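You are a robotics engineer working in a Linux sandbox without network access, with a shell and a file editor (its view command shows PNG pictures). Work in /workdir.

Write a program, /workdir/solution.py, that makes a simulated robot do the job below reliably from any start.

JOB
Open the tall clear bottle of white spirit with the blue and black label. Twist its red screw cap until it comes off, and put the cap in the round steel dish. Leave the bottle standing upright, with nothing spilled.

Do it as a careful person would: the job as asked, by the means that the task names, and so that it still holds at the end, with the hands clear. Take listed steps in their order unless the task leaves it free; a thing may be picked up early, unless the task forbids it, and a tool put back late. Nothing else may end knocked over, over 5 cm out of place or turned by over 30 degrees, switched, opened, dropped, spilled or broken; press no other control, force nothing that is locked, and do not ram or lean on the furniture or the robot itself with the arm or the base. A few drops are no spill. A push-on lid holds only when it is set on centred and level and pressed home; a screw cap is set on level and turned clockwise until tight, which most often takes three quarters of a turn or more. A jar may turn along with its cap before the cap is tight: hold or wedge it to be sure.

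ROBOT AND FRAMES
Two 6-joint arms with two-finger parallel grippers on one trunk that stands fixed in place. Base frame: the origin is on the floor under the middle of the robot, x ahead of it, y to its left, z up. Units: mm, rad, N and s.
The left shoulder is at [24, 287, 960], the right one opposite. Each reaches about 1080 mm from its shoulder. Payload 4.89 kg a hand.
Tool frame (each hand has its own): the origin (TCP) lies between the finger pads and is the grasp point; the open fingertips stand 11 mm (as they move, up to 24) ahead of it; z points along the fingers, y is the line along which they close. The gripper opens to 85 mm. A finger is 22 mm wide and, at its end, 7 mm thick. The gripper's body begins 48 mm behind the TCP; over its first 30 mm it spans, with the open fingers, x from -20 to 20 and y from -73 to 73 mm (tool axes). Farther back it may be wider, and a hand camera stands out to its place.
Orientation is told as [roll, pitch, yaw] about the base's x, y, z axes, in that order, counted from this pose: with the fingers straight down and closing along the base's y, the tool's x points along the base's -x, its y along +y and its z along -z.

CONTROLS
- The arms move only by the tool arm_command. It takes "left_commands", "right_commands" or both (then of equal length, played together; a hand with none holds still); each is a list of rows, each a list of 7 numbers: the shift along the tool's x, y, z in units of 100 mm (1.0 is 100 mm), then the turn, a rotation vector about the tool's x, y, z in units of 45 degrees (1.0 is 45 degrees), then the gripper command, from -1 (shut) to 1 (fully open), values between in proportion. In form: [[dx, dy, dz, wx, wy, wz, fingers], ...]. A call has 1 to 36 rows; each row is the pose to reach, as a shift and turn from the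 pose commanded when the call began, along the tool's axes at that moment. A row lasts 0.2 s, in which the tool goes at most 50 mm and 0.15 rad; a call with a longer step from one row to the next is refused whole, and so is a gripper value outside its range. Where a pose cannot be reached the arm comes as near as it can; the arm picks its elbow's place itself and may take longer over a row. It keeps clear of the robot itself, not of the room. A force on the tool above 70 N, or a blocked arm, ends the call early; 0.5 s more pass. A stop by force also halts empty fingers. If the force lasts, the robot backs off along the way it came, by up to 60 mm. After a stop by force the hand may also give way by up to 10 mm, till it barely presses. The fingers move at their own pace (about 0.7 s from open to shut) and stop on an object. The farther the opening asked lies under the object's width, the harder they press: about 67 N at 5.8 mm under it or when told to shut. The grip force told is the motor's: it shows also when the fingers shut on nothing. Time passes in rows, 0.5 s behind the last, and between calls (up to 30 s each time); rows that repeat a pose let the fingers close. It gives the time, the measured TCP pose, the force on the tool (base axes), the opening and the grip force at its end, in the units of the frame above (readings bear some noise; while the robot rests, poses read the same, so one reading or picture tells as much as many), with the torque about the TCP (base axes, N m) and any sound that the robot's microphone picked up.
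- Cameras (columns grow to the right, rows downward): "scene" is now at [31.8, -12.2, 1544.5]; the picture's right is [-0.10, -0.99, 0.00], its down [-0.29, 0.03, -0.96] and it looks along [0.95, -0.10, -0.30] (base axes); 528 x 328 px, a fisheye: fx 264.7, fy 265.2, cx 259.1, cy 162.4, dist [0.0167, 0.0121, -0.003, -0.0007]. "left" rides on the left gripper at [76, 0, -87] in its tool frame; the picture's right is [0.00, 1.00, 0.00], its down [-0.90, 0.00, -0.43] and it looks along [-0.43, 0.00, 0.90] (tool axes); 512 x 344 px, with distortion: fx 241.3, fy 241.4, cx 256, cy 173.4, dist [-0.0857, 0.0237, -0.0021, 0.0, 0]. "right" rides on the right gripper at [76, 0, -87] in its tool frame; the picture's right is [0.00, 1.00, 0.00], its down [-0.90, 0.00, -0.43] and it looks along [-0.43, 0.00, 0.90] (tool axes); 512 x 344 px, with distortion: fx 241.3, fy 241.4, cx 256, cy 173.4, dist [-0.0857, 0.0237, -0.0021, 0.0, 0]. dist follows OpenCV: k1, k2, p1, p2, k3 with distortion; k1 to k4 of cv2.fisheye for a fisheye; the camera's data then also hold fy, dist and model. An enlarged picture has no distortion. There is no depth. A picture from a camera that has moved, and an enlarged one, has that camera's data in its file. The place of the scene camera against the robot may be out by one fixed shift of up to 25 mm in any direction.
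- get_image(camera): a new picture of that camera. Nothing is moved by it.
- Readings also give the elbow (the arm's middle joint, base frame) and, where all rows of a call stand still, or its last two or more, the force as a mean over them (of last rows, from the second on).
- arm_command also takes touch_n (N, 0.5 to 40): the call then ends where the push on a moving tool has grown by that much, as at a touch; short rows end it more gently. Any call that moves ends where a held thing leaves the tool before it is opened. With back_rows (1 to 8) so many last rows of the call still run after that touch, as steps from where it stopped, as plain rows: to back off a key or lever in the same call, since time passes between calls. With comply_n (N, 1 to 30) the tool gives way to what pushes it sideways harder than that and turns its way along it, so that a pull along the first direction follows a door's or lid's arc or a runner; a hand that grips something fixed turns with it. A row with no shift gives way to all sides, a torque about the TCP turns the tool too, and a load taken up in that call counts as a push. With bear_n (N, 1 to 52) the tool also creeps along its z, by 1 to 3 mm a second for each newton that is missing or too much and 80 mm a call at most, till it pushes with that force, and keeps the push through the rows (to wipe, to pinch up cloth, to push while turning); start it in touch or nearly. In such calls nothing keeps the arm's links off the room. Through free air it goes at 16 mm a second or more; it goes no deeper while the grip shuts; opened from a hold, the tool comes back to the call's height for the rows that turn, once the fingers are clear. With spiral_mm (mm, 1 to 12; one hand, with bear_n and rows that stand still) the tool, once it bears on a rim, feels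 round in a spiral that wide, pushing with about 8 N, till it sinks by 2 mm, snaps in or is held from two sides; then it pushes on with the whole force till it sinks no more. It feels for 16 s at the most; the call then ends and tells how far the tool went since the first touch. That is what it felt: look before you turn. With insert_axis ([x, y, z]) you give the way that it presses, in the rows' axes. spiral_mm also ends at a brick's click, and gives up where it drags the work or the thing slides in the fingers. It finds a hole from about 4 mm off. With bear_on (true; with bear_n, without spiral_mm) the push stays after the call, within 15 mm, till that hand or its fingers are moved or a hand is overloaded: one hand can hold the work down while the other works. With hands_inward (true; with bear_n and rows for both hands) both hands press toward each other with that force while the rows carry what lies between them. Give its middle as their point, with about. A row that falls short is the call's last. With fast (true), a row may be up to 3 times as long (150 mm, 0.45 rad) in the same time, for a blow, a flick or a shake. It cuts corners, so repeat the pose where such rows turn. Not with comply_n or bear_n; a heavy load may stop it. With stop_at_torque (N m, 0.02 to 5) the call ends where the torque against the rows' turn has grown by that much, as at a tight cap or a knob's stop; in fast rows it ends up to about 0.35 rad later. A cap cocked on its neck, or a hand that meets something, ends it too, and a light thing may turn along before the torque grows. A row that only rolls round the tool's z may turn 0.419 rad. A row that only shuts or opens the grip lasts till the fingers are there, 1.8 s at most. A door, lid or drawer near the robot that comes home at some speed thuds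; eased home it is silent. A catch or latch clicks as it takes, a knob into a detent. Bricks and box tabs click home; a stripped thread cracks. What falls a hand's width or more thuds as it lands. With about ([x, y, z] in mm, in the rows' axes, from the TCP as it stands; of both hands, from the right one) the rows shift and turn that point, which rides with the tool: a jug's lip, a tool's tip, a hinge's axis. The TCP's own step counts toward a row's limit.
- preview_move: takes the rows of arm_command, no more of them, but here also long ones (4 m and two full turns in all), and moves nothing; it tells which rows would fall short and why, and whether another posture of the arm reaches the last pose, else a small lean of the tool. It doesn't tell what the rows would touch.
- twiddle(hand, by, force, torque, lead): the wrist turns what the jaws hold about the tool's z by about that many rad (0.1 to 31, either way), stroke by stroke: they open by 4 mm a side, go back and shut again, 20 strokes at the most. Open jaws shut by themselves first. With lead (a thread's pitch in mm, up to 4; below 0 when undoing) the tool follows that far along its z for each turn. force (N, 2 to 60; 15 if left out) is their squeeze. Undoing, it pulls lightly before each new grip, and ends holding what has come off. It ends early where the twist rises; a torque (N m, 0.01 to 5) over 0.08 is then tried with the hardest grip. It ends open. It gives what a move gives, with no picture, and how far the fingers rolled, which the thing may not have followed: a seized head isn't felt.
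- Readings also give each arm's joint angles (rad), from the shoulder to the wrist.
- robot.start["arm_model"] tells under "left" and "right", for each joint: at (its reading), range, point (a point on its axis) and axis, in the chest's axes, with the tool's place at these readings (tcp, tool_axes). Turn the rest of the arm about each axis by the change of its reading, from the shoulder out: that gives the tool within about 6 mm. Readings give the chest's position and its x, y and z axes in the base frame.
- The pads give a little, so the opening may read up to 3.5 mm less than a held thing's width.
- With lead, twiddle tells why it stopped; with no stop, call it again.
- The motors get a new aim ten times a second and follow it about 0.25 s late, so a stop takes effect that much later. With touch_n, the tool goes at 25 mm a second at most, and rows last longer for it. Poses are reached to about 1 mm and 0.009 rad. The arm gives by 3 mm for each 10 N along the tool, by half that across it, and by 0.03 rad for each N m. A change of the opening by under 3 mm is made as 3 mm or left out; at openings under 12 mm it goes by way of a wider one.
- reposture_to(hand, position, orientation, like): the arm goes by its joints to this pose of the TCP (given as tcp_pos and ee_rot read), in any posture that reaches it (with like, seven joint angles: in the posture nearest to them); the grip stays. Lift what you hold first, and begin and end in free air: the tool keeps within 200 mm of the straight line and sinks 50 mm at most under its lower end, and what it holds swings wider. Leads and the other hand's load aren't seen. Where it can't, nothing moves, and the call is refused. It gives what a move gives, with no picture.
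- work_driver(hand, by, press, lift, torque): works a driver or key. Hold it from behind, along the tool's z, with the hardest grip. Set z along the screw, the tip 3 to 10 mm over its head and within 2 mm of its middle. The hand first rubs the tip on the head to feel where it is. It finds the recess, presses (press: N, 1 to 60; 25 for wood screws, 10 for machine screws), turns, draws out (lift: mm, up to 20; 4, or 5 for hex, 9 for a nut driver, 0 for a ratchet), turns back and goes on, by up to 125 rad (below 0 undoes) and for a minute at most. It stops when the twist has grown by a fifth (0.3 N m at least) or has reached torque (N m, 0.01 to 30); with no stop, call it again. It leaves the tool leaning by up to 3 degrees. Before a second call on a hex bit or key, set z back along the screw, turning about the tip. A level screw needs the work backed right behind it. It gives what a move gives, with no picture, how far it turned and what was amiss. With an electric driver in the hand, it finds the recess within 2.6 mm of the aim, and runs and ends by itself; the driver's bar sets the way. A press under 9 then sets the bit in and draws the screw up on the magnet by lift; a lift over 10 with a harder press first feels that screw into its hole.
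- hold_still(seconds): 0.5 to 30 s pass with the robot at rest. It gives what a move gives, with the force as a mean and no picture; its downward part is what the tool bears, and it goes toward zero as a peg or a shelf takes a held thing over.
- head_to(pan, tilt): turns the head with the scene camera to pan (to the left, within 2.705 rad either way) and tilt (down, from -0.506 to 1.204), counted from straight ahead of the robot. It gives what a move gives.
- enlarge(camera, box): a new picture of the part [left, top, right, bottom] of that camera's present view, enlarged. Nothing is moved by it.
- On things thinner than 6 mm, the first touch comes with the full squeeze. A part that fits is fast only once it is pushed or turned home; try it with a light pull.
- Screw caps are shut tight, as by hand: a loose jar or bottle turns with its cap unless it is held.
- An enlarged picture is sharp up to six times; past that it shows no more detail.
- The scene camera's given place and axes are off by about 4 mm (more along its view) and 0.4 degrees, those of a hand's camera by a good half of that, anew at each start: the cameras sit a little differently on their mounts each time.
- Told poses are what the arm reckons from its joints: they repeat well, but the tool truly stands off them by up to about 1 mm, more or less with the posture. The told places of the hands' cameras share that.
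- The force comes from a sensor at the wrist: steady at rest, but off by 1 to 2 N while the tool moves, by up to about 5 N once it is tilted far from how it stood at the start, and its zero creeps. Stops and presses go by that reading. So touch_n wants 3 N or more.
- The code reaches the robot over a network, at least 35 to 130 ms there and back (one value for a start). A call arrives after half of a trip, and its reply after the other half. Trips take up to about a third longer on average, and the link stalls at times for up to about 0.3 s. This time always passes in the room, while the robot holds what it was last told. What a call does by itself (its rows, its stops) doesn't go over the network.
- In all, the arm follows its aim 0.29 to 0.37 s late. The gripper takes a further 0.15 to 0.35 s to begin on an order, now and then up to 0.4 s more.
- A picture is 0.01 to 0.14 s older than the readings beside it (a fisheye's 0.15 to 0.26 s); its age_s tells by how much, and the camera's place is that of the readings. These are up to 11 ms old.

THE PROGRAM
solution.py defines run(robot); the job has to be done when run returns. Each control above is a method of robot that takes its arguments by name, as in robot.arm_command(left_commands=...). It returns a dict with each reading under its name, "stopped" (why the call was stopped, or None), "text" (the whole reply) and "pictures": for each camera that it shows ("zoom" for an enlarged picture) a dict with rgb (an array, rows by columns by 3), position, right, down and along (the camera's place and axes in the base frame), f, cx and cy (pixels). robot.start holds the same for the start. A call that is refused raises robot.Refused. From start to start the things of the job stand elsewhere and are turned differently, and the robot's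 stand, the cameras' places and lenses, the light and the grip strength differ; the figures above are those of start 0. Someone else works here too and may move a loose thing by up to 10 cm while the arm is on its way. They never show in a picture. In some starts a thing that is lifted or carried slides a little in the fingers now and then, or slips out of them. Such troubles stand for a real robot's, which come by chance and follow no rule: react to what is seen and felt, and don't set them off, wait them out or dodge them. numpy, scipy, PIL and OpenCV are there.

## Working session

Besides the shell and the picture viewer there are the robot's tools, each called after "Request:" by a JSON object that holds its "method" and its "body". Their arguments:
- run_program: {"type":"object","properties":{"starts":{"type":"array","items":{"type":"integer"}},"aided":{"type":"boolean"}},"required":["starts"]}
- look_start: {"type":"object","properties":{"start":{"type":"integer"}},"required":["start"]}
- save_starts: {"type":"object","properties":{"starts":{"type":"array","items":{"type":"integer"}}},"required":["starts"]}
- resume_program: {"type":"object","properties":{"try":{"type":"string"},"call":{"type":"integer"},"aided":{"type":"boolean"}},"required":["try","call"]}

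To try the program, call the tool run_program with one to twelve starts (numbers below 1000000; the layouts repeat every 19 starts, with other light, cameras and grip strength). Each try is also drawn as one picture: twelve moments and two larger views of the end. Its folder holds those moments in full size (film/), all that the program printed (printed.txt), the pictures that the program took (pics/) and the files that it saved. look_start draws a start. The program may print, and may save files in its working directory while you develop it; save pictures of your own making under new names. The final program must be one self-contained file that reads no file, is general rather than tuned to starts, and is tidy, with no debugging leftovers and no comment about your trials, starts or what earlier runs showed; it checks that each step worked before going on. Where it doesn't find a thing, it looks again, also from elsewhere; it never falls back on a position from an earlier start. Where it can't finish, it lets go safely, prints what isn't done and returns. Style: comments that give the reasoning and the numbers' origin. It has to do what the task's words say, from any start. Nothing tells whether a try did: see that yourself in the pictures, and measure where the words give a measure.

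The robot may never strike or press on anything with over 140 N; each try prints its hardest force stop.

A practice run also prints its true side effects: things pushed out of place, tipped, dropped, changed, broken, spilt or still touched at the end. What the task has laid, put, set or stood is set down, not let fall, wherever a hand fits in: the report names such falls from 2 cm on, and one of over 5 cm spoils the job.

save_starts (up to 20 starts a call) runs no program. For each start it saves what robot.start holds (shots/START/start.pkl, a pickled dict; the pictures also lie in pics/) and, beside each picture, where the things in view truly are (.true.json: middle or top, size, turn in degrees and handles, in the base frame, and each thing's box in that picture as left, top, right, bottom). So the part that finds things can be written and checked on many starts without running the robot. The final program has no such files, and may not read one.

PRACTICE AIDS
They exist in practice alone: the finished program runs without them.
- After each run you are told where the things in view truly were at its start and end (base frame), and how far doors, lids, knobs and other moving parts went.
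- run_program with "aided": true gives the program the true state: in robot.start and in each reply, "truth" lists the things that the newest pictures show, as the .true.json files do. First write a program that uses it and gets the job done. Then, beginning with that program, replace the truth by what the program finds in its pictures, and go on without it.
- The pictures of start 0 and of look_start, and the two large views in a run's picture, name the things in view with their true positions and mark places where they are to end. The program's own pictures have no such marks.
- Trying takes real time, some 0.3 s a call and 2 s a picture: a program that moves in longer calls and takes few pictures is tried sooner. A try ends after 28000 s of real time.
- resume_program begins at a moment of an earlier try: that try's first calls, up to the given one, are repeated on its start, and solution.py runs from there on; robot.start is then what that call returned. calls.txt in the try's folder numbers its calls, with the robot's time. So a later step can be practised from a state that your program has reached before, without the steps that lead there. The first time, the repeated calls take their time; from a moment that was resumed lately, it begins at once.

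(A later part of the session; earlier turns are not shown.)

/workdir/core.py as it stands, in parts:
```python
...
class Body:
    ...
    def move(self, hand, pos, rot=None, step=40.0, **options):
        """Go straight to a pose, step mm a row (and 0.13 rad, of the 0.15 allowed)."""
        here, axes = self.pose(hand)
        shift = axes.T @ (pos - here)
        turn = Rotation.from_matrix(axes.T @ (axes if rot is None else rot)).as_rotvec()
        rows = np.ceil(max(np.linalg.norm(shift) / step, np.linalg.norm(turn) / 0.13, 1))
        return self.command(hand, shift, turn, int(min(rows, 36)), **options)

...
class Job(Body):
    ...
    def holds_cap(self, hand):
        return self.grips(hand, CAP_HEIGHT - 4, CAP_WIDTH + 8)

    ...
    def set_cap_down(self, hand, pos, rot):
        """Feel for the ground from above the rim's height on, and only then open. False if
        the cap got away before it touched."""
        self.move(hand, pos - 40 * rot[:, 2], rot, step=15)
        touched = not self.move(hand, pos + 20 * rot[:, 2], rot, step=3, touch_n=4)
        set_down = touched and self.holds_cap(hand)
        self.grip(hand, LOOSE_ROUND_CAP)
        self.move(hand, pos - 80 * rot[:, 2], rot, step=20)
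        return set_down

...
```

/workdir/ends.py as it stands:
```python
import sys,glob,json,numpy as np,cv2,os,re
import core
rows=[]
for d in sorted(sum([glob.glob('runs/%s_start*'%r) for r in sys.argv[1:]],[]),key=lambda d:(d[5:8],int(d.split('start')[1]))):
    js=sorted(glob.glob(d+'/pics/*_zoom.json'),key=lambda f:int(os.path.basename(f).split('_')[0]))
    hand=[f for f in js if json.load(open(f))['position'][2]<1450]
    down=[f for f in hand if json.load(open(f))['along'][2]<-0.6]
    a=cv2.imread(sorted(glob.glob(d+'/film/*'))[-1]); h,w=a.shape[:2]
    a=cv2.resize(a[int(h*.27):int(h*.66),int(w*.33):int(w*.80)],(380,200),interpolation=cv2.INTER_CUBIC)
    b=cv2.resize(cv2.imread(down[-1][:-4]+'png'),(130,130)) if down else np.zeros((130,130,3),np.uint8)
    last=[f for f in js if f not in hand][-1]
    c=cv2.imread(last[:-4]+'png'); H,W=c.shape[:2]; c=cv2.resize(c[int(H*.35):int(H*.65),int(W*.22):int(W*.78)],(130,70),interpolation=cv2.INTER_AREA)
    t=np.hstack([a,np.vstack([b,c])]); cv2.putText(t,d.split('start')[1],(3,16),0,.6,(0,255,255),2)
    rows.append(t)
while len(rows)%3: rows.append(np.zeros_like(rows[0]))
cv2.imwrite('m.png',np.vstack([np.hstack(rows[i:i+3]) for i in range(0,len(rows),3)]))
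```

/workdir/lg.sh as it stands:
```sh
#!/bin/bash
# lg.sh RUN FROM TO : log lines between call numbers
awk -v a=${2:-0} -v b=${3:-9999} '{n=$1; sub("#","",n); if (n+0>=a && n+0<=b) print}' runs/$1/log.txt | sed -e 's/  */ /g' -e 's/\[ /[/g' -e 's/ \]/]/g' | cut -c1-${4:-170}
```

Request:
{"method": "run_program", "body": {"starts": [1,2,3,4,5], "aided": true}}

```text
start 1: the program ran to its end; ended at 230 s after 172 calls; force stops 0; side effects: none; picture: runs/037_start1/film.png
truly, at the start (base frame, mm): white spirit bottle middle [848.0, 130.0, 921.0], turned -97.0 degrees; steel parts dish middle [823.0, -143.0, 821.0], turned -150.0 degrees
truly, at the end (base frame, mm): white spirit bottle middle [849.0, 129.0, 921.0], turned -96.0 degrees; steel parts dish middle [823.0, -143.0, 821.0], turned -150.0 degrees
truly, parts that move: spare bar clamp screw handle turns from -432 (shut) to 4032 (open) degrees: 0 at the start, 0 to 0 on the way, 0 at the end; spare bar clamp clutch lever turns from 0 (shut) to 14 (open) degrees: -0 at the start, -0 to -0 on the way, -0 at the end; spare bar clamp jaw slides from 30 (shut) to 325 (open) mm: 60 at the start, 60 to 60 on the way, 60 at the end; bar clamp screw handle turns from -432 (shut) to 4032 (open) degrees: 0 at the start, 0 to 0 on the way, 0 at the end; spare bar clamp pad slides from -3 (shut) to 28 (open) mm: 0 at the start, 0 to 0 on the way, 0 at the end; bar clamp pad slides from -3 (shut) to 28 (open) mm: 0 at the start, 0 to 0 on the way, 0 at the end; bar clamp clutch lever turns from 0 (shut) to 14 (open) degrees: -0 at the start, -0 to -0 on the way, -0 at the end; bar clamp jaw slides from 30 (shut) to 325 (open) mm: 122.5 at the start, 122.5 to 122.5 on the way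, 122.5 at the end
Done: the cap is in the dish, and the open bottle stands in its place.

start 2: the program ran to its end; ended at 229 s after 174 calls; force stops 0; side effects: none; picture: runs/037_start2/film.png
truly, at the start (base frame, mm): white spirit bottle middle [920.0, 48.0, 921.0], turned 71.0 degrees; steel parts dish middle [865.0, -221.0, 821.0], turned 180.0 degrees
truly, at the end (base frame, mm): white spirit bottle middle [922.0, 46.0, 921.0], turned 74.0 degrees; steel parts dish middle [865.0, -221.0, 821.0], turned 180.0 degrees
truly, parts that move: spare bar clamp screw handle turns from -432 (shut) to 4032 (open) degrees: 0 at the start, 0 to 0 on the way, 0 at the end; spare bar clamp pad slides from -3 (shut) to 28 (open) mm: 0 at the start, 0 to 0 on the way, 0 at the end; spare bar clamp clutch lever turns from 0 (shut) to 14 (open) degrees: -0 at the start, -0 to -0 on the way, -0 at the end; spare bar clamp jaw slides from 30 (shut) to 325 (open) mm: 60 at the start, 60 to 60 on the way, 60 at the end; bar clamp screw handle turns from -432 (shut) to 4032 (open) degrees: 0 at the start, 0 to 0 on the way, 0 at the end; caliper power button slides from 0 (shut) to 1 (open) mm: -0 at the start, -0 to -0 on the way, -0 at the end; caliper zero button slides from 0 (shut) to 1 (open) mm: -0 at the start, -0 to -0 on the way, -0 at the end; caliper slider slides from 0 (shut) to 150 (open) mm: 0 at the start, 0 to 0 on the way, 0 at the end
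Done: the cap is in the dish, and the open bottle stands in its place.

start 3: the program ran to its end; ended at 203 s after 151 calls; force stops 0; side effects: none; picture: runs/037_start3/film.png
truly, at the start (base frame, mm): white spirit bottle middle [858.0, 132.0, 921.0], turned 172.0 degrees; steel parts dish middle [794.0, -482.0, 821.0], turned 78.0 degrees
truly, at the end (base frame, mm): white spirit bottle middle [857.0, 133.0, 921.0], turned 174.0 degrees; steel parts dish middle [794.0, -482.0, 821.0], turned 78.0 degrees
truly, parts that move: spare bar clamp screw handle turns from -432 (shut) to 4032 (open) degrees: 0 at the start, 0 to 0 on the way, 0 at the end; spare bar clamp clutch lever turns from 0 (shut) to 14 (open) degrees: -0 at the start, -0 to -0 on the way, -0 at the end; spare bar clamp jaw slides from 30 (shut) to 325 (open) mm: 60 at the start, 60 to 60 on the way, 60 at the end; bar clamp screw handle turns from -432 (shut) to 4032 (open) degrees: 0 at the start, 0 to 0 on the way, 0 at the end; spare bar clamp pad slides from -3 (shut) to 28 (open) mm: 0 at the start, 0 to 0 on the way, 0 at the end
Done: the cap is in the dish, and the open bottle stands in its place.

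start 4: the program ran to its end; ended at 293 s after 236 calls; force stops 0; side effects: none; picture: runs/037_start4/film.png
truly, at the start (base frame, mm): white spirit bottle middle [909.0, -102.0, 921.0], turned -167.0 degrees; steel parts dish middle [748.0, 32.0, 821.0], turned 21.0 degrees
truly, at the end (base frame, mm): white spirit bottle middle [912.0, -100.0, 921.0], turned -174.0 degrees; steel parts dish middle [748.0, 32.0, 821.0], turned 21.0 degrees
truly, parts that move: spare bar clamp pad slides from -3 (shut) to 28 (open) mm: 0 at the start, 0 to 0 on the way, 0 at the end; spare bar clamp jaw slides from 30 (shut) to 325 (open) mm: 60 at the start, 60 to 60 on the way, 60 at the end; spare bar clamp clutch lever turns from 0 (shut) to 14 (open) degrees: -0 at the start, -0 to -0 on the way, -0 at the end; spare bar clamp screw handle turns from -432 (shut) to 4032 (open) degrees: 0 at the start, 0 to 0 on the way, 0 at the end; bar clamp screw handle turns from -432 (shut) to 4032 (open) degrees: 0 at the start, 0 to 0 on the way, 0 at the end; bar clamp jaw slides from 30 (shut) to 325 (open) mm: 122.5 at the start, 122.5 to 122.5 on the way, 122.5 at the end; bar clamp clutch lever turns from 0 (shut) to 14 (open) degrees: -0 at the start, -0 to -0 on the way, -0 at the end; bar clamp pad slides from -3 (shut) to 28 (open) mm: 0 at the start, 0 to 0 on the way, 0 at the end
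Done: the cap is in the dish, and the open bottle stands in its place.

start 5: the program ran to its end; ended at 238 s after 193 calls; force stops 0; side effects: none; picture: runs/037_start5/film.png
truly, at the start (base frame, mm): white spirit bottle middle [998.0, -101.0, 921.0], turned -91.0 degrees; steel parts dish middle [810.0, -184.0, 821.0], turned 117.0 degrees
truly, at the end (base frame, mm): white spirit bottle middle [999.0, -101.0, 921.0], turned -111.0 degrees; steel parts dish middle [810.0, -184.0, 821.0], turned 117.0 degrees
truly, parts that move: spare bar clamp jaw slides from 30 (shut) to 325 (open) mm: 60 at the start, 60 to 60 on the way, 60 at the end; bar clamp screw handle turns from -432 (shut) to 4032 (open) degrees: 0 at the start, 0 to 0 on the way, 0 at the end; bar clamp pad slides from -3 (shut) to 28 (open) mm: 0 at the start, 0 to 0 on the way, 0 at the end; bar clamp clutch lever turns from 0 (shut) to 14 (open) degrees: -0 at the start, -0 to -0 on the way, -0 at the end; spare bar clamp clutch lever turns from 0 (shut) to 14 (open) degrees: -0 at the start, -0 to -0 on the way, -0 at the end; spare bar clamp screw handle turns from -432 (shut) to 4032 (open) degrees: 0 at the start, 0 to 0 on the way, 0 at the end; bar clamp jaw slides from 30 (shut) to 325 (open) mm: 122.5 at the start, 122.5 to 122.5 on the way, 122.5 at the end; caliper slider slides from 0 (shut) to 150 (open) mm: 0 at the start, 0 to 0 on the way, 0 at the end
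Done: the cap is in the dish, and the open bottle stands in its place.
```

```bash
cd /workdir; python3 sm.py 037 | sed 's/cal[lr]\[[^]]*\]/cal/g' | cut -c1-230; cp core.py solution.py; rm -f log.txt; grep -n -i "open(\|pickle\|truth\|trial\|debug\|start [0-9]\|earlier\|print(" solution.py; awk 'length>100' solution.py | wc -l; python3 -c "print([(s,s%19) for s in range(600001,600020)])"
```

```text
037_start1 cal takel(-2) carry takel(-2) cal JUMPslip0=1060#100 cal OPEN PUT=T lid [824.0, -145.0, 825.0] 0 carry takel(-3) carry | dish err 7
037_start2 cal takel(-1) LEAN#53 carry takel(-2) carry takel(-4) cal JUMPslip1=1066#122 cal OPEN PUT=T lid [868.0, -221.0, 825.0] 0 carry | dish err 23
037_start3 cal takel(-2) carry takel(-2) cal JUMPslip2=1094#98 cal OPEN PUT=T lid [796.0, -484.0, 825.0] 0 carry | dish err 10
037_start4 cal cal takel(-1) carry takel(-3) cal OPEN JUMPslip3=920#113 PUT=F lid [751.0, 33.0, 825.0] 0 search_cap=[812.5#125 pick_up_cap=left#139 PUT=F lid [747.0, 32.0, 825.0] 0 search_cap=[812.6#159 pick_up_cap=left#173 PUT=T 
037_start5 cal cal takel(-1) carry takel(-4) cal OPEN JUMPslip4=880#117 PUT=F lid [812.0, -184.0, 825.0] 0 search_cap=[816.2#135 pick_up_cap=right#144 PUT=T lid [809.0, -185.0, 825.0] 0 taker(-3) carry | dish err 6
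1294:        print(f"Not done: {'; '.join(job.to_do)}.")
1296:        print("Done: the cap is in the dish, and the open bottle stands in its place.")
0
[(600001, 0), (600002, 1), (600003, 2), (600004, 3), (600005, 4), (600006, 5), (600007, 6), (600008, 7), (600009, 8), (600010, 9), (600011, 10), (600012, 11), (600013, 12), (600014, 13), (600015, 14), (600016, 15), (600017, 16), (600018, 17), (600019, 18)]
```

Request:
{"method": "run_program", "body": {"starts": [600001,600002,600003,600004,600005,600006,600007,600008,600009]}}

```text
start 600001: the program ran to its end; ended at 113 s after 94 calls; force stops 0; side effects: none; picture: runs/038_start600001/film.png
truly, at the start (base frame, mm): white spirit bottle middle [766.0, -44.0, 921.0], turned 141.0 degrees; steel parts dish middle [825.0, -230.0, 821.0], turned 71.0 degrees; lid middle [766.0, -44.0, 1035.0], turned 141.0 degrees
truly, at the end (base frame, mm): white spirit bottle middle [767.0, -44.0, 921.0], turned 142.0 degrees; steel parts dish middle [825.0, -230.0, 821.0], turned 71.0 degrees
truly, parts that move: spare bar clamp jaw slides from 30 (shut) to 325 (open) mm: 60 at the start, 60 to 60 on the way, 60 at the end; bar clamp screw handle turns from -432 (shut) to 4032 (open) degrees: 0 at the start, 0 to 0 on the way, 0 at the end; spare bar clamp clutch lever turns from 0 (shut) to 14 (open) degrees: -0 at the start, -0 to -0 on the way, -0 at the end; bar clamp jaw slides from 30 (shut) to 325 (open) mm: 122.5 at the start, 122.5 to 122.5 on the way, 122.5 at the end
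Done: the cap is in the dish, and the open bottle stands in its place.

start 600002: the program ran to its end; ended at 149 s after 128 calls; force stops 0; side effects: none; picture: runs/038_start600002/film.png
truly, at the start (base frame, mm): white spirit bottle middle [848.0, 130.0, 921.0], turned -97.0 degrees; steel parts dish middle [823.0, -143.0, 821.0], turned -150.0 degrees; lid middle [848.0, 130.0, 1035.0], turned -97.0 degrees
truly, at the end (base frame, mm): white spirit bottle middle [849.0, 130.0, 921.0], turned -96.0 degrees; steel parts dish middle [823.0, -143.0, 821.0], turned -150.0 degrees
truly, parts that move: spare bar clamp screw handle turns from -432 (shut) to 4032 (open) degrees: 0 at the start, 0 to 0 on the way, 0 at the end; spare bar clamp clutch lever turns from 0 (shut) to 14 (open) degrees: -0 at the start, -0 to -0 on the way, -0 at the end; spare bar clamp jaw slides from 30 (shut) to 325 (open) mm: 60 at the start, 60 to 60 on the way, 60 at the end; bar clamp screw handle turns from -432 (shut) to 4032 (open) degrees: 0 at the start, 0 to 0 on the way, 0 at the end; spare bar clamp pad slides from -3 (shut) to 28 (open) mm: 0 at the start, 0 to 0 on the way, 0 at the end; bar clamp jaw slides from 30 (shut) to 325 (open) mm: 122.5 at the start, 122.5 to 122.5 on the way, 122.5 at the end
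Done: the cap is in the dish, and the open bottle stands in its place.

start 600003: the program ran to its end; ended at 155 s after 129 calls; force stops 0; side effects: none; picture: runs/038_start600003/film.png
truly, at the start (base frame, mm): white spirit bottle middle [920.0, 48.0, 921.0], turned 71.0 degrees; steel parts dish middle [865.0, -221.0, 821.0], turned 180.0 degrees
truly, at the end (base frame, mm): white spirit bottle middle [922.0, 45.0, 921.0], turned 71.0 degrees; steel parts dish middle [865.0, -221.0, 821.0], turned 180.0 degrees
truly, parts that move: spare bar clamp screw handle turns from -432 (shut) to 4032 (open) degrees: 0 at the start, 0 to 0 on the way, 0 at the end; spare bar clamp pad slides from -3 (shut) to 28 (open) mm: 0 at the start, 0 to 0 on the way, 0 at the end; spare bar clamp clutch lever turns from 0 (shut) to 14 (open) degrees: -0 at the start, -0 to -0 on the way, -0 at the end; spare bar clamp jaw slides from 30 (shut) to 325 (open) mm: 60 at the start, 60 to 60 on the way, 60 at the end; bar clamp screw handle turns from -432 (shut) to 4032 (open) degrees: 0 at the start, 0 to 0 on the way, 0 at the end; caliper power button slides from 0 (shut) to 1 (open) mm: -0 at the start, -0 to -0 on the way, -0 at the end; caliper zero button slides from 0 (shut) to 1 (open) mm: -0 at the start, -0 to -0 on the way, -0 at the end; caliper slider slides from 0 (shut) to 150 (open) mm: 0 at the start, 0 to 0 on the way, 0 at the end
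Done: the cap is in the dish, and the open bottle stands in its place.

start 600004: the program ran to its end; ended at 184 s after 147 calls; force stops 0; side effects: none; picture: runs/038_start600004/film.png
truly, at the start (base frame, mm): white spirit bottle middle [858.0, 132.0, 921.0], turned 172.0 degrees; steel parts dish middle [794.0, -482.0, 821.0], turned 78.0 degrees
truly, at the end (base frame, mm): white spirit bottle middle [858.0, 133.0, 921.0], turned 174.0 degrees; steel parts dish middle [794.0, -482.0, 821.0], turned 78.0 degrees
truly, parts that move: spare bar clamp screw handle turns from -432 (shut) to 4032 (open) degrees: 0 at the start, 0 to 0 on the way, 0 at the end; spare bar clamp clutch lever turns from 0 (shut) to 14 (open) degrees: -0 at the start, -0 to -0 on the way, -0 at the end; spare bar clamp jaw slides from 30 (shut) to 325 (open) mm: 60 at the start, 60 to 60 on the way, 60 at the end; bar clamp screw handle turns from -432 (shut) to 4032 (open) degrees: 0 at the start, 0 to 0 on the way, 0 at the end; spare bar clamp pad slides from -3 (shut) to 28 (open) mm: 0 at the start, 0 to 0 on the way, 0 at the end
Done: the cap is in the dish, and the open bottle stands in its place.

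start 600005: the program ran to its end; ended at 218 s after 192 calls; force stops 0; side effects: none; picture: runs/038_start600005/film.png
truly, at the start (base frame, mm): white spirit bottle middle [909.0, -102.0, 921.0], turned -167.0 degrees; steel parts dish middle [748.0, 32.0, 821.0], turned 21.0 degrees
truly, at the end (base frame, mm): white spirit bottle middle [909.0, -102.0, 921.0], turned -174.0 degrees; steel parts dish middle [748.0, 32.0, 821.0], turned 21.0 degrees
truly, parts that move: spare bar clamp pad slides from -3 (shut) to 28 (open) mm: 0 at the start, 0 to 0 on the way, 0 at the end; spare bar clamp jaw slides from 30 (shut) to 325 (open) mm: 60 at the start, 60 to 60 on the way, 60 at the end; spare bar clamp clutch lever turns from 0 (shut) to 14 (open) degrees: -0 at the start, -0 to -0 on the way, -0 at the end; spare bar clamp screw handle turns from -432 (shut) to 4032 (open) degrees: 0 at the start, 0 to 0 on the way, 0 at the end; bar clamp screw handle turns from -432 (shut) to 4032 (open) degrees: 0 at the start, 0 to 0 on the way, 0 at the end; bar clamp jaw slides from 30 (shut) to 325 (open) mm: 122.5 at the start, 122.5 to 122.5 on the way, 122.5 at the end; bar clamp clutch lever turns from 0 (shut) to 14 (open) degrees: -0 at the start, -0 to -0 on the way, -0 at the end; bar clamp pad slides from -3 (shut) to 28 (open) mm: 0 at the start, 0 to 0 on the way, 0 at the end
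Done: the cap is in the dish, and the open bottle stands in its place.

start 600006: the program ran to its end; ended at 197 s after 163 calls; force stops 0; side effects: none; picture: runs/038_start600006/film.png
truly, at the start (base frame, mm): white spirit bottle middle [998.0, -101.0, 921.0], turned -91.0 degrees; steel parts dish middle [810.0, -184.0, 821.0], turned 117.0 degrees
truly, at the end (base frame, mm): white spirit bottle middle [1004.0, -104.0, 921.0], turned -101.0 degrees; steel parts dish middle [810.0, -184.0, 821.0], turned 117.0 degrees
truly, parts that move: bar clamp screw handle turns from -432 (shut) to 4032 (open) degrees: 0 at the start, 0 to 0 on the way, 0 at the end; spare bar clamp jaw slides from 30 (shut) to 325 (open) mm: 60 at the start, 60 to 60 on the way, 60 at the end; spare bar clamp clutch lever turns from 0 (shut) to 14 (open) degrees: -0 at the start, -0 to -0 on the way, -0 at the end; spare bar clamp screw handle turns from -432 (shut) to 4032 (open) degrees: 0 at the start, 0 to 0 on the way, 0 at the end; bar clamp clutch lever turns from 0 (shut) to 14 (open) degrees: -0 at the start, -0 to -0 on the way, -0 at the end; bar clamp jaw slides from 30 (shut) to 325 (open) mm: 122.5 at the start, 122.5 to 122.5 on the way, 122.5 at the end; caliper slider slides from 0 (shut) to 150 (open) mm: 0 at the start, 0 to 0 on the way, 0 at the end; bar clamp pad slides from -3 (shut) to 28 (open) mm: 0 at the start, 0 to 0 on the way, 0 at the end
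Done: the cap is in the dish, and the open bottle stands in its place.

start 600007: the program ran to its end; ended at 161 s after 131 calls; force stops 0; side effects: none; picture: runs/038_start600007/film.png
truly, at the start (base frame, mm): white spirit bottle middle [961.0, 75.0, 921.0], turned -5.0 degrees; steel parts dish middle [815.0, -131.0, 821.0], turned -139.0 degrees
truly, at the end (base frame, mm): white spirit bottle middle [961.0, 75.0, 921.0], turned -6.0 degrees; steel parts dish middle [815.0, -131.0, 821.0], turned -139.0 degrees
truly, parts that move: spare bar clamp pad slides from -3 (shut) to 28 (open) mm: 0 at the start, 0 to 0 on the way, 0 at the end; spare bar clamp screw handle turns from -432 (shut) to 4032 (open) degrees: 0 at the start, 0 to 0 on the way, 0 at the end; spare bar clamp clutch lever turns from 0 (shut) to 14 (open) degrees: -0 at the start, -0 to -0 on the way, -0 at the end; spare bar clamp jaw slides from 30 (shut) to 325 (open) mm: 60 at the start, 60 to 60 on the way, 60 at the end; bar clamp screw handle turns from -432 (shut) to 4032 (open) degrees: 0 at the start, 0 to 0 on the way, 0 at the end; bar clamp clutch lever turns from 0 (shut) to 14 (open) degrees: -0 at the start, -0 to -0 on the way, -0 at the end; caliper power button slides from 0 (shut) to 1 (open) mm: -0 at the start, -0 to -0 on the way, -0 at the end; caliper zero button slides from 0 (shut) to 1 (open) mm: -0 at the start, -0 to -0 on the way, -0 at the end
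Done: the cap is in the dish, and the open bottle stands in its place.

start 600008: the program ran to its end; ended at 143 s after 116 calls; force stops 0; side effects: none; picture: runs/038_start600008/film.png
truly, at the start (base frame, mm): white spirit bottle middle [808.0, 15.0, 921.0], turned 3.0 degrees; steel parts dish middle [826.0, -364.0, 821.0], turned 98.0 degrees; lid middle [808.0, 15.0, 1035.0], turned 3.0 degrees
truly, at the end (base frame, mm): white spirit bottle middle [808.0, 16.0, 921.0], turned 3.0 degrees; steel parts dish middle [826.0, -364.0, 821.0], turned 98.0 degrees
truly, parts that move: spare bar clamp pad slides from -3 (shut) to 28 (open) mm: 0 at the start, 0 to 0 on the way, 0 at the end; spare bar clamp screw handle turns from -432 (shut) to 4032 (open) degrees: 0 at the start, 0 to 0 on the way, 0 at the end; spare bar clamp clutch lever turns from 0 (shut) to 14 (open) degrees: -0 at the start, -0 to -0 on the way, -0 at the end; spare bar clamp jaw slides from 30 (shut) to 325 (open) mm: 60 at the start, 60 to 60 on the way, 60 at the end; bar clamp screw handle turns from -432 (shut) to 4032 (open) degrees: 0 at the start, 0 to 0 on the way, 0 at the end; bar clamp clutch lever turns from 0 (shut) to 14 (open) degrees: -0 at the start, -0 to -0 on the way, -0 at the end
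Done: the cap is in the dish, and the open bottle stands in its place.

start 600009: the program ran to its end; ended at 212 s after 190 calls; force stops 0; side effects: none; picture: runs/038_start600009/film.png
truly, at the start (base frame, mm): white spirit bottle middle [885.0, 79.0, 921.0], turned 33.0 degrees; steel parts dish middle [884.0, -386.0, 821.0], turned 53.0 degrees
truly, at the end (base frame, mm): white spirit bottle middle [885.0, 78.0, 921.0], turned 22.0 degrees; steel parts dish middle [884.0, -386.0, 821.0], turned 53.0 degrees
truly, parts that move: spare bar clamp screw handle turns from -432 (shut) to 4032 (open) degrees: 0 at the start, 0 to 0 on the way, 0 at the end; spare bar clamp pad slides from -3 (shut) to 28 (open) mm: 0 at the start, 0 to 0 on the way, 0 at the end; spare bar clamp clutch lever turns from 0 (shut) to 14 (open) degrees: -0 at the start, -0 to -0 on the way, -0 at the end; spare bar clamp jaw slides from 30 (shut) to 325 (open) mm: 60 at the start, 60 to 60 on the way, 60 at the end; bar clamp screw handle turns from -432 (shut) to 4032 (open) degrees: 0 at the start, 0 to 0 on the way, 0 at the end; bar clamp clutch lever turns from 0 (shut) to 14 (open) degrees: -0 at the start, -0 to -0 on the way, -0 at the end; bar clamp jaw slides from 30 (shut) to 325 (open) mm: 122.5 at the start, 122.5 to 122.5 on the way, 122.5 at the end
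Done: the cap is in the dish, and the open bottle stands in its place.
```

```bash
cd /workdir; ./lg.sh 037_start4 134 152 175 | sed 's/ q [-0-9. ]*/ /' | cut -c1-150; python3 ends.py 038
```

```text
 #134 162.7 arm l [749.0, 34.4, 921.1] F [0.6, 0.3, 0.4] Mz 0.01 w 55.1 0.0 
#135 find_cap(left,[748.7 33.8 800.1]) -> [755.4 34.5 814.1] top [831.5 -151.6 1046.1] err [-0.5 0.4 0.1] tilt 0 yaw -172.0 lid [751.0, 33.0, 825.0] 0
 #136 164.0 arm l [755.6, 34.2, 884.6] F [0.0, -0.1, 0.5] Mz 0.01 w 55.1 0.0 
 #137 167.7 arm l [755.7, 35.0, 840.6] F [0.5, 1.0, 0.5] Mz 0.02 w 55.1 0.0 
 #138 169.8 arm l [755.3, 35.0, 840.8] F [0.3, 1.1, 0.3] Mz 0.02 w 34.3 76.9 
 #139 171.7 arm l [755.5, 34.2, 919.2] F [0.7, 0.5, -0.9] Mz 0.01 w 34.3 50.5 
#139 pick_up_cap() -> left top [831.5 -151.6 1046.1] err [-0.5 0.4 0.1] tilt 0 yaw -172.0 lid [751.0, 33.0, 904.0] 0
#140 see_dish(scene) -> True score 0.81 rim [744.8 32. 842.1] err [-3.2 0.]
#140 best_pose(left,[744.8 32. 842.1],20) -> ((0.00,2.60,[744.8 32. 840.1],arr),87.04) top [831.5 -151.6 1046.1] err [-0.5 0.4 0.1] tilt 0 yaw -172.0
 #141 173.4 arm l [755.2, 34.9, 1091.2] F [-0.5, 0.4, -1.0] Mz 0.02 w 34.3 77.2 
 #142 174.3 arm l [744.0, 32.4, 1091.5] F [0.5, 0.5, -0.6] Mz 0.01 w 34.3 76.7 
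#143 see_dish(left) -> True score 0.98 rim [749.8 34. 842.1] err [1.8 2.]
 #144 176.2 arm l [751.6, 33.8, 919.7] F [0.5, 0.6, -0.2] Mz -0.01 w 34.3 76.5 
#145 see_dish(left) -> True score 0.72 rim [749.8 34. 842.1] err [1.8 2.]
 #146 177.6 arm l [749.8, 33.8, 879.8] F [0.1, 0.8, 0.0] Mz 0.02 w 23.8 0.3 ['stopped in row 3 (left hand): the held thing left the tool; the commande
 #147 179.9 arm l [749.9, 33.9, 860.1] F [-0.2, 0.1, 1.2] Mz 0.02 w 0.0 65.9 ["stopped in row 9 (left hand): TOUCH now lies on the row's line, as far 
 #148 182.2 arm l [749.9, 34.0, 860.2] F [-0.2, 0.1, 0.1] Mz 0.01 w 55.4 0.0 
 #149 183.5 arm l [749.8, 34.2, 920.1] F [1.0, 0.4, -0.7] Mz 0.01 w 55.4 0.0 
#149 set_cap_down(left,[749.8 34. 840.1],arr) -> False top [831.5 -151.6 1046.1] err [-0.5 0.4 0.1] tilt 0 yaw -172.0 lid [747.0, 32.0, 825.0] 0
#149 put_cap(left) -> False top [831.5 -151.6 1046.1] err [-0.5 0.4 0.1] tilt 0 yaw -172.0 lid [747.0, 32.0, 825.0] 0
 #150 185.2 arm l [749.4, 34.1, 1090.9] F [0.3, 1.3, -0.9] Mz 0.0 w 55.4 0.0 
 #151 186.9 arm l [749.3, 34.1, 1090.8] F [0.3, 0.9, -0.1] Mz 0.01 w 55.4 0.0 
 #152 190.4 arm l [450.8, 462.7, 1219.8] F [-0.2, 0.6, 0.4] Mz 0.01 w 55.4 0.0 
```

View /workdir/m.png

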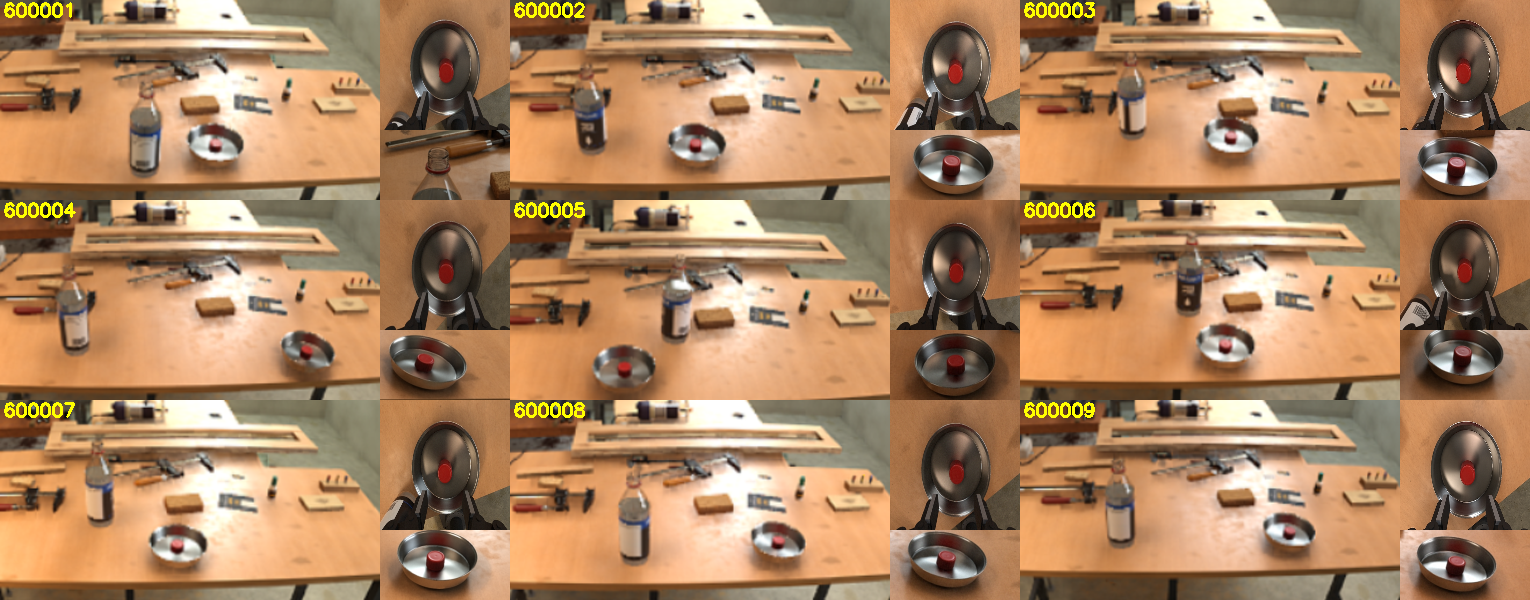

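```bash
cd /workdir; python3 - <<'E'
s=open('core.py').read()
a='''        touched = not self.move(hand, pos + 20 * rot[:, 2], rot, step=3, touch_n=4)
        set_down = touched and self.holds_cap(hand)
'''
b='''        set_down = (self.holds_cap(hand)
                    and not self.move(hand, pos + 20 * rot[:, 2], rot, step=3, touch_n=4)
                    and self.holds_cap(hand))
'''
assert s.count(a)==1
open('core.py','w').write(s.replace(a,b))
E
cp core.py solution.py; python3 -c "import solution"; sed -n '/def set_cap_down/,/return set_down/p' solution.py
```

```text
    def set_cap_down(self, hand, pos, rot):
        """Feel for the ground from above the rim's height on, and only then open. False if
        the cap got away before it touched."""
        self.move(hand, pos - 40 * rot[:, 2], rot, step=15)
        set_down = (self.holds_cap(hand)
                    and not self.move(hand, pos + 20 * rot[:, 2], rot, step=3, touch_n=4)
                    and self.holds_cap(hand))
        self.grip(hand, LOOSE_ROUND_CAP)
        self.move(hand, pos - 80 * rot[:, 2], rot, step=20)
        return set_down
```

Request:
{"method": "run_program", "body": {"starts": [600010,600011,600012,600013,600014,600015,600016,600017,600018,600019]}}

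```text
start 600010: the program ran to its end; ended at 149 s after 130 calls; force stops 0; side effects: none; picture: runs/039_start600010/film.png
truly, at the start (base frame, mm): white spirit bottle middle [831.0, 148.0, 921.0], turned -3.0 degrees; steel parts dish middle [848.0, -228.0, 821.0], turned -148.0 degrees; lid middle [831.0, 148.0, 1035.0], turned -3.0 degrees
truly, at the end (base frame, mm): white spirit bottle middle [833.0, 146.0, 921.0], turned -4.0 degrees; steel parts dish middle [848.0, -228.0, 821.0], turned -148.0 degrees
truly, parts that move: spare bar clamp screw handle turns from -432 (shut) to 4032 (open) degrees: 0 at the start, 0 to 0 on the way, 0 at the end; spare bar clamp clutch lever turns from 0 (shut) to 14 (open) degrees: -0 at the start, -0 to -0 on the way, -0 at the end; spare bar clamp jaw slides from 30 (shut) to 325 (open) mm: 60 at the start, 60 to 60 on the way, 60 at the end; spare bar clamp pad slides from -3 (shut) to 28 (open) mm: 0 at the start, 0 to 0 on the way, 0 at the end; bar clamp screw handle turns from -432 (shut) to 4032 (open) degrees: 0 at the start, 0 to 0 on the way, 0 at the end; bar clamp jaw slides from 30 (shut) to 325 (open) mm: 122.5 at the start, 122.5 to 122.5 on the way, 122.5 at the end
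Done: the cap is in the dish, and the open bottle stands in its place.

start 600011: the program ran to its end; ended at 113 s after 94 calls; force stops 0; side effects: none; picture: runs/039_start600011/film.png
truly, at the start (base frame, mm): white spirit bottle middle [822.0, 148.0, 921.0], turned -83.0 degrees; steel parts dish middle [800.0, -54.0, 821.0], turned -100.0 degrees; lid middle [822.0, 148.0, 1035.0], turned -83.0 degrees
truly, at the end (base frame, mm): white spirit bottle middle [822.0, 148.0, 921.0], turned -83.0 degrees; steel parts dish middle [800.0, -54.0, 821.0], turned -100.0 degrees
truly, parts that move: spare bar clamp screw handle turns from -432 (shut) to 4032 (open) degrees: 0 at the start, 0 to 0 on the way, 0 at the end; spare bar clamp pad slides from -3 (shut) to 28 (open) mm: 0 at the start, 0 to 0 on the way, 0 at the end; spare bar clamp clutch lever turns from 0 (shut) to 14 (open) degrees: -0 at the start, -0 to -0 on the way, -0 at the end; spare bar clamp jaw slides from 30 (shut) to 325 (open) mm: 60 at the start, 60 to 60 on the way, 60 at the end; bar clamp screw handle turns from -432 (shut) to 4032 (open) degrees: 0 at the start, 0 to 0 on the way, 0 at the end
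Done: the cap is in the dish, and the open bottle stands in its place.

start 600012: the program ran to its end; ended at 115 s after 85 calls; force stops 0; side effects: none; picture: runs/039_start600012/film.png
truly, at the start (base frame, mm): white spirit bottle middle [725.0, 42.0, 921.0], turned -16.0 degrees; steel parts dish middle [813.0, -270.0, 821.0], turned 123.0 degrees; lid middle [725.0, 42.0, 1035.0], turned -16.0 degrees
truly, at the end (base frame, mm): white spirit bottle middle [726.0, 42.0, 921.0], turned -15.0 degrees; steel parts dish middle [813.0, -270.0, 821.0], turned 123.0 degrees
truly, parts that move: spare bar clamp pad slides from -3 (shut) to 28 (open) mm: 0 at the start, 0 to 0 on the way, 0 at the end; spare bar clamp screw handle turns from -432 (shut) to 4032 (open) degrees: 0 at the start, 0 to 0 on the way, 0 at the end; spare bar clamp clutch lever turns from 0 (shut) to 14 (open) degrees: -0 at the start, -0 to -0 on the way, -0 at the end; spare bar clamp jaw slides from 30 (shut) to 325 (open) mm: 60 at the start, 60 to 60 on the way, 60 at the end; bar clamp screw handle turns from -432 (shut) to 4032 (open) degrees: 0 at the start, 0 to 0 on the way, 0 at the end; bar clamp pad slides from -3 (shut) to 28 (open) mm: 0 at the start, 0 to 0 on the way, 0 at the end; bar clamp clutch lever turns from 0 (shut) to 14 (open) degrees: -0 at the start, -0 to -0 on the way, -0 at the end; bar clamp jaw slides from 30 (shut) to 325 (open) mm: 122.5 at the start, 122.5 to 122.5 on the way, 122.5 at the end
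Done: the cap is in the dish, and the open bottle stands in its place.

start 600013: the program ran to its end; ended at 156 s after 126 calls; force stops 0; side effects: none; picture: runs/039_start600013/film.png
truly, at the start (base frame, mm): white spirit bottle middle [905.0, -140.0, 921.0], turned -28.0 degrees; steel parts dish middle [889.0, -462.0, 821.0], turned 18.0 degrees
truly, at the end (base frame, mm): white spirit bottle middle [905.0, -141.0, 921.0], turned -29.0 degrees; steel parts dish middle [889.0, -462.0, 821.0], turned 18.0 degrees
truly, parts that move: spare bar clamp jaw slides from 30 (shut) to 325 (open) mm: 60 at the start, 60 to 60 on the way, 60 at the end; spare bar clamp clutch lever turns from 0 (shut) to 14 (open) degrees: -0 at the start, -0 to -0 on the way, -0 at the end; spare bar clamp screw handle turns from -432 (shut) to 4032 (open) degrees: 0 at the start, 0 to 0 on the way, 0 at the end; bar clamp screw handle turns from -432 (shut) to 4032 (open) degrees: 0 at the start, 0 to 0 on the way, 0 at the end; bar clamp clutch lever turns from 0 (shut) to 14 (open) degrees: -0 at the start, -0 to -0 on the way, -0 at the end; bar clamp pad slides from -3 (shut) to 28 (open) mm: 0 at the start, 0 to 0 on the way, 0 at the end; bar clamp jaw slides from 30 (shut) to 325 (open) mm: 122.5 at the start, 122.5 to 122.5 on the way, 122.5 at the end; caliper zero button slides from 0 (shut) to 1 (open) mm: -0 at the start, -0 to -0 on the way, -0 at the end
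Done: the cap is in the dish, and the open bottle stands in its place.

start 600014: the program ran to its end; ended at 248 s after 208 calls; force stops 0; side effects: none; picture: runs/039_start600014/film.png
truly, at the start (base frame, mm): white spirit bottle middle [1019.0, -23.0, 921.0], turned 96.0 degrees; steel parts dish middle [863.0, -239.0, 821.0], turned 61.0 degrees
truly, at the end (base frame, mm): white spirit bottle middle [1018.0, -24.0, 921.0], turned 94.0 degrees; steel parts dish middle [863.0, -239.0, 821.0], turned 61.0 degrees
truly, parts that move: spare bar clamp jaw slides from 30 (shut) to 325 (open) mm: 60 at the start, 60 to 60 on the way, 60 at the end; spare bar clamp clutch lever turns from 0 (shut) to 14 (open) degrees: -0 at the start, -0 to -0 on the way, -0 at the end; bar clamp screw handle turns from -432 (shut) to 4032 (open) degrees: 0 at the start, 0 to 0 on the way, 0 at the end; bar clamp pad slides from -3 (shut) to 28 (open) mm: 0 at the start, 0 to 0 on the way, 0 at the end; bar clamp clutch lever turns from 0 (shut) to 14 (open) degrees: -0 at the start, -0 to -0 on the way, -0 at the end; bar clamp jaw slides from 30 (shut) to 325 (open) mm: 122.5 at the start, 122.5 to 122.5 on the way, 122.5 at the end; spare bar clamp screw handle turns from -432 (shut) to 4032 (open) degrees: 0 at the start, 0 to 0 on the way, 0 at the end; caliper power button slides from 0 (shut) to 1 (open) mm: -0 at the start, -0 to -0 on the way, -0 at the end
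Done: the cap is in the dish, and the open bottle stands in its place.

start 600015: the program ran to its end; ended at 145 s after 130 calls; force stops 0; side effects: none; picture: runs/039_start600015/film.png
truly, at the start (base frame, mm): white spirit bottle middle [801.0, 149.0, 921.0], turned -33.0 degrees; steel parts dish middle [854.0, -325.0, 821.0], turned -123.0 degrees; lid middle [801.0, 149.0, 1035.0], turned -33.0 degrees
truly, at the end (base frame, mm): white spirit bottle middle [800.0, 148.0, 921.0], turned -34.0 degrees; steel parts dish middle [854.0, -325.0, 821.0], turned -123.0 degrees
truly, parts that move: spare bar clamp pad slides from -3 (shut) to 28 (open) mm: 0 at the start, 0 to 0 on the way, 0 at the end; spare bar clamp screw handle turns from -432 (shut) to 4032 (open) degrees: 0 at the start, 0 to 0 on the way, 0 at the end; spare bar clamp clutch lever turns from 0 (shut) to 14 (open) degrees: -0 at the start, -0 to -0 on the way, -0 at the end; spare bar clamp jaw slides from 30 (shut) to 325 (open) mm: 60 at the start, 60 to 60 on the way, 60 at the end; bar clamp screw handle turns from -432 (shut) to 4032 (open) degrees: 0 at the start, 0 to 0 on the way, 0 at the end; bar clamp pad slides from -3 (shut) to 28 (open) mm: 0 at the start, 0 to 0 on the way, 0 at the end; bar clamp clutch lever turns from 0 (shut) to 14 (open) degrees: -0 at the start, -0 to -0 on the way, -0 at the end; bar clamp jaw slides from 30 (shut) to 325 (open) mm: 122.5 at the start, 122.5 to 122.5 on the way, 122.5 at the end
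Done: the cap is in the dish, and the open bottle stands in its place.

start 600016: the program ran to its end; ended at 192 s after 160 calls; force stops 0; side effects: none; picture: runs/039_start600016/film.png
truly, at the start (base frame, mm): white spirit bottle middle [1013.0, -83.0, 921.0], turned -101.0 degrees; steel parts dish middle [804.0, -108.0, 821.0], turned 170.0 degrees
truly, at the end (base frame, mm): white spirit bottle middle [1013.0, -83.0, 921.0], turned -108.0 degrees; steel parts dish middle [804.0, -108.0, 821.0], turned 170.0 degrees
truly, parts that move: bar clamp screw handle turns from -432 (shut) to 4032 (open) degrees: 0 at the start, 0 to 0 on the way, 0 at the end; bar clamp pad slides from -3 (shut) to 28 (open) mm: 0 at the start, 0 to 0 on the way, 0 at the end; spare bar clamp jaw slides from 30 (shut) to 325 (open) mm: 60 at the start, 60 to 60 on the way, 60 at the end; spare bar clamp clutch lever turns from 0 (shut) to 14 (open) degrees: -0 at the start, -0 to -0 on the way, -0 at the end; spare bar clamp screw handle turns from -432 (shut) to 4032 (open) degrees: 0 at the start, 0 to 0 on the way, 0 at the end; bar clamp clutch lever turns from 0 (shut) to 14 (open) degrees: -0 at the start, -0 to -0 on the way, -0 at the end; bar clamp jaw slides from 30 (shut) to 325 (open) mm: 122.5 at the start, 122.5 to 122.5 on the way, 122.5 at the end; caliper slider slides from 0 (shut) to 150 (open) mm: 0 at the start, 0 to 0 on the way, 0 at the end
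Done: the cap is in the dish, and the open bottle stands in its place.

start 600017: the program ran to its end; ended at 127 s after 94 calls; force stops 0; side effects: none; picture: runs/039_start600017/film.png
truly, at the start (base frame, mm): white spirit bottle middle [813.0, -68.0, 921.0], turned -164.0 degrees; steel parts dish middle [831.0, -328.0, 821.0], turned -118.0 degrees; lid middle [813.0, -68.0, 1035.0], turned -164.0 degrees
truly, at the end (base frame, mm): white spirit bottle middle [813.0, -69.0, 921.0], turned -165.0 degrees; steel parts dish middle [831.0, -328.0, 821.0], turned -118.0 degrees
truly, parts that move: spare bar clamp pad slides from -3 (shut) to 28 (open) mm: 0 at the start, 0 to 0 on the way, 0 at the end; spare bar clamp screw handle turns from -432 (shut) to 4032 (open) degrees: 0 at the start, 0 to 0 on the way, 0 at the end; spare bar clamp clutch lever turns from 0 (shut) to 14 (open) degrees: -0 at the start, -0 to -0 on the way, -0 at the end; spare bar clamp jaw slides from 30 (shut) to 325 (open) mm: 60 at the start, 60 to 60 on the way, 60 at the end; bar clamp screw handle turns from -432 (shut) to 4032 (open) degrees: 0 at the start, 0 to 0 on the way, 0 at the end; bar clamp pad slides from -3 (shut) to 28 (open) mm: 0 at the start, 0 to 0 on the way, 0 at the end
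Done: the cap is in the dish, and the open bottle stands in its place.

start 600018: the program ran to its end; ended at 160 s after 138 calls; force stops 0; side effects: none; picture: runs/039_start600018/film.png
truly, at the start (base frame, mm): white spirit bottle middle [980.0, 82.0, 921.0], turned 1.0 degrees; steel parts dish middle [853.0, -387.0, 821.0], turned 86.0 degrees
truly, at the end (base frame, mm): white spirit bottle middle [980.0, 79.0, 921.0], turned -1.0 degrees; steel parts dish middle [853.0, -387.0, 821.0], turned 86.0 degrees
truly, parts that move: spare bar clamp pad slides from -3 (shut) to 28 (open) mm: 0 at the start, 0 to 0 on the way, 0 at the end; spare bar clamp screw handle turns from -432 (shut) to 4032 (open) degrees: 0 at the start, 0 to 0 on the way, 0 at the end; spare bar clamp clutch lever turns from 0 (shut) to 14 (open) degrees: -0 at the start, -0 to -0 on the way, -0 at the end; spare bar clamp jaw slides from 30 (shut) to 325 (open) mm: 60 at the start, 60 to 60 on the way, 60 at the end; bar clamp screw handle turns from -432 (shut) to 4032 (open) degrees: 0 at the start, 0 to 0 on the way, 0 at the end; caliper slider slides from 0 (shut) to 150 (open) mm: 0 at the start, 0 to 0 on the way, 0 at the end; caliper power button slides from 0 (shut) to 1 (open) mm: -0 at the start, -0 to -0 on the way, -0 at the end; caliper zero button slides from 0 (shut) to 1 (open) mm: -0 at the start, -0 to -0 on the way, -0 at the end
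Done: the cap is in the dish, and the open bottle stands in its place.

start 600019: the program ran to its end; ended at 165 s after 132 calls; force stops 0; side effects: none; picture: runs/039_start600019/film.png
truly, at the start (base frame, mm): white spirit bottle middle [914.0, -47.0, 921.0], turned 75.0 degrees; steel parts dish middle [868.0, -375.0, 821.0], turned 166.0 degrees
truly, at the end (base frame, mm): white spirit bottle middle [913.0, -46.0, 921.0], turned 77.0 degrees; steel parts dish middle [868.0, -375.0, 821.0], turned 166.0 degrees
truly, parts that move: spare bar clamp pad slides from -3 (shut) to 28 (open) mm: 0 at the start, 0 to 0 on the way, 0 at the end; spare bar clamp clutch lever turns from 0 (shut) to 14 (open) degrees: -0 at the start, -0 to -0 on the way, -0 at the end; spare bar clamp jaw slides from 30 (shut) to 325 (open) mm: 60 at the start, 60 to 60 on the way, 60 at the end; spare bar clamp screw handle turns from -432 (shut) to 4032 (open) degrees: 0 at the start, 0 to 0 on the way, 0 at the end; bar clamp screw handle turns from -432 (shut) to 4032 (open) degrees: 0 at the start, 0 to 0 on the way, 0 at the end; bar clamp clutch lever turns from 0 (shut) to 14 (open) degrees: -0 at the start, -0 to -0 on the way, -0 at the end; bar clamp pad slides from -3 (shut) to 28 (open) mm: 0 at the start, 0 to 0 on the way, 0 at the end; bar clamp jaw slides from 30 (shut) to 325 (open) mm: 122.5 at the start, 122.5 to 122.5 on the way, 122.5 at the end
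Done: the cap is in the dish, and the open bottle stands in its place.
```

```bash
cd /workdir && cmp core.py solution.py && echo same && python3 ends.py 039 && ls runs/039_start600014 && ls runs/039_start600014/pics | head -100 && cat runs/039_start600014/printed.txt
```

```text
same
calls.txt
film
film.png
pics
printed.txt
solution.py
000_left.json
000_left.png
000_right.json
000_right.png
000_scene.json
000_scene.png
005_scene.json
005_scene.png
006_zoom.json
006_zoom.png
007_zoom.json
007_zoom.png
009_scene.json
009_scene.png
010_zoom.json
010_zoom.png
011_zoom.json
011_zoom.png
012_zoom.json
012_zoom.png
013_zoom.json
013_zoom.png
014_zoom.json
014_zoom.png
015_zoom.json
015_zoom.png
016_zoom.json
016_zoom.png
019_zoom.json
019_zoom.png
021_zoom.json
021_zoom.png
024_zoom.json
024_zoom.png
026_zoom.json
026_zoom.png
029_zoom.json
029_zoom.png
031_zoom.json
031_zoom.png
032_zoom.json
032_zoom.png
033_zoom.json
033_zoom.png
035_zoom.json
035_zoom.png
036_zoom.json
036_zoom.png
037_zoom.json
037_zoom.png
038_zoom.json
038_zoom.png
039_zoom.json
039_zoom.png
040_zoom.json
040_zoom.png
043_zoom.json
043_zoom.png
045_zoom.json
045_zoom.png
048_zoom.json
048_zoom.png
050_zoom.json
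050_zoom.png
053_zoom.json
053_zoom.png
054_zoom.json
054_zoom.png
056_zoom.json
056_zoom.png
057_zoom.json
057_zoom.png
059_zoom.json
059_zoom.png
060_zoom.json
060_zoom.png
063_zoom.json
063_zoom.png
064_zoom.json
064_zoom.png
066_zoom.json
066_zoom.png
069_zoom.json
069_zoom.png
072_zoom.json
072_zoom.png
073_zoom.json
073_zoom.png
076_zoom.json
076_zoom.png
077_zoom.json
077_zoom.png
079_zoom.json
079_zoom.png
080_zoom.json
080_zoom.png
083_zoom.json
083_zoom.png
084_zoom.json
084_zoom.png
Done: the cap is in the dish, and the open bottle stands in its place.
```

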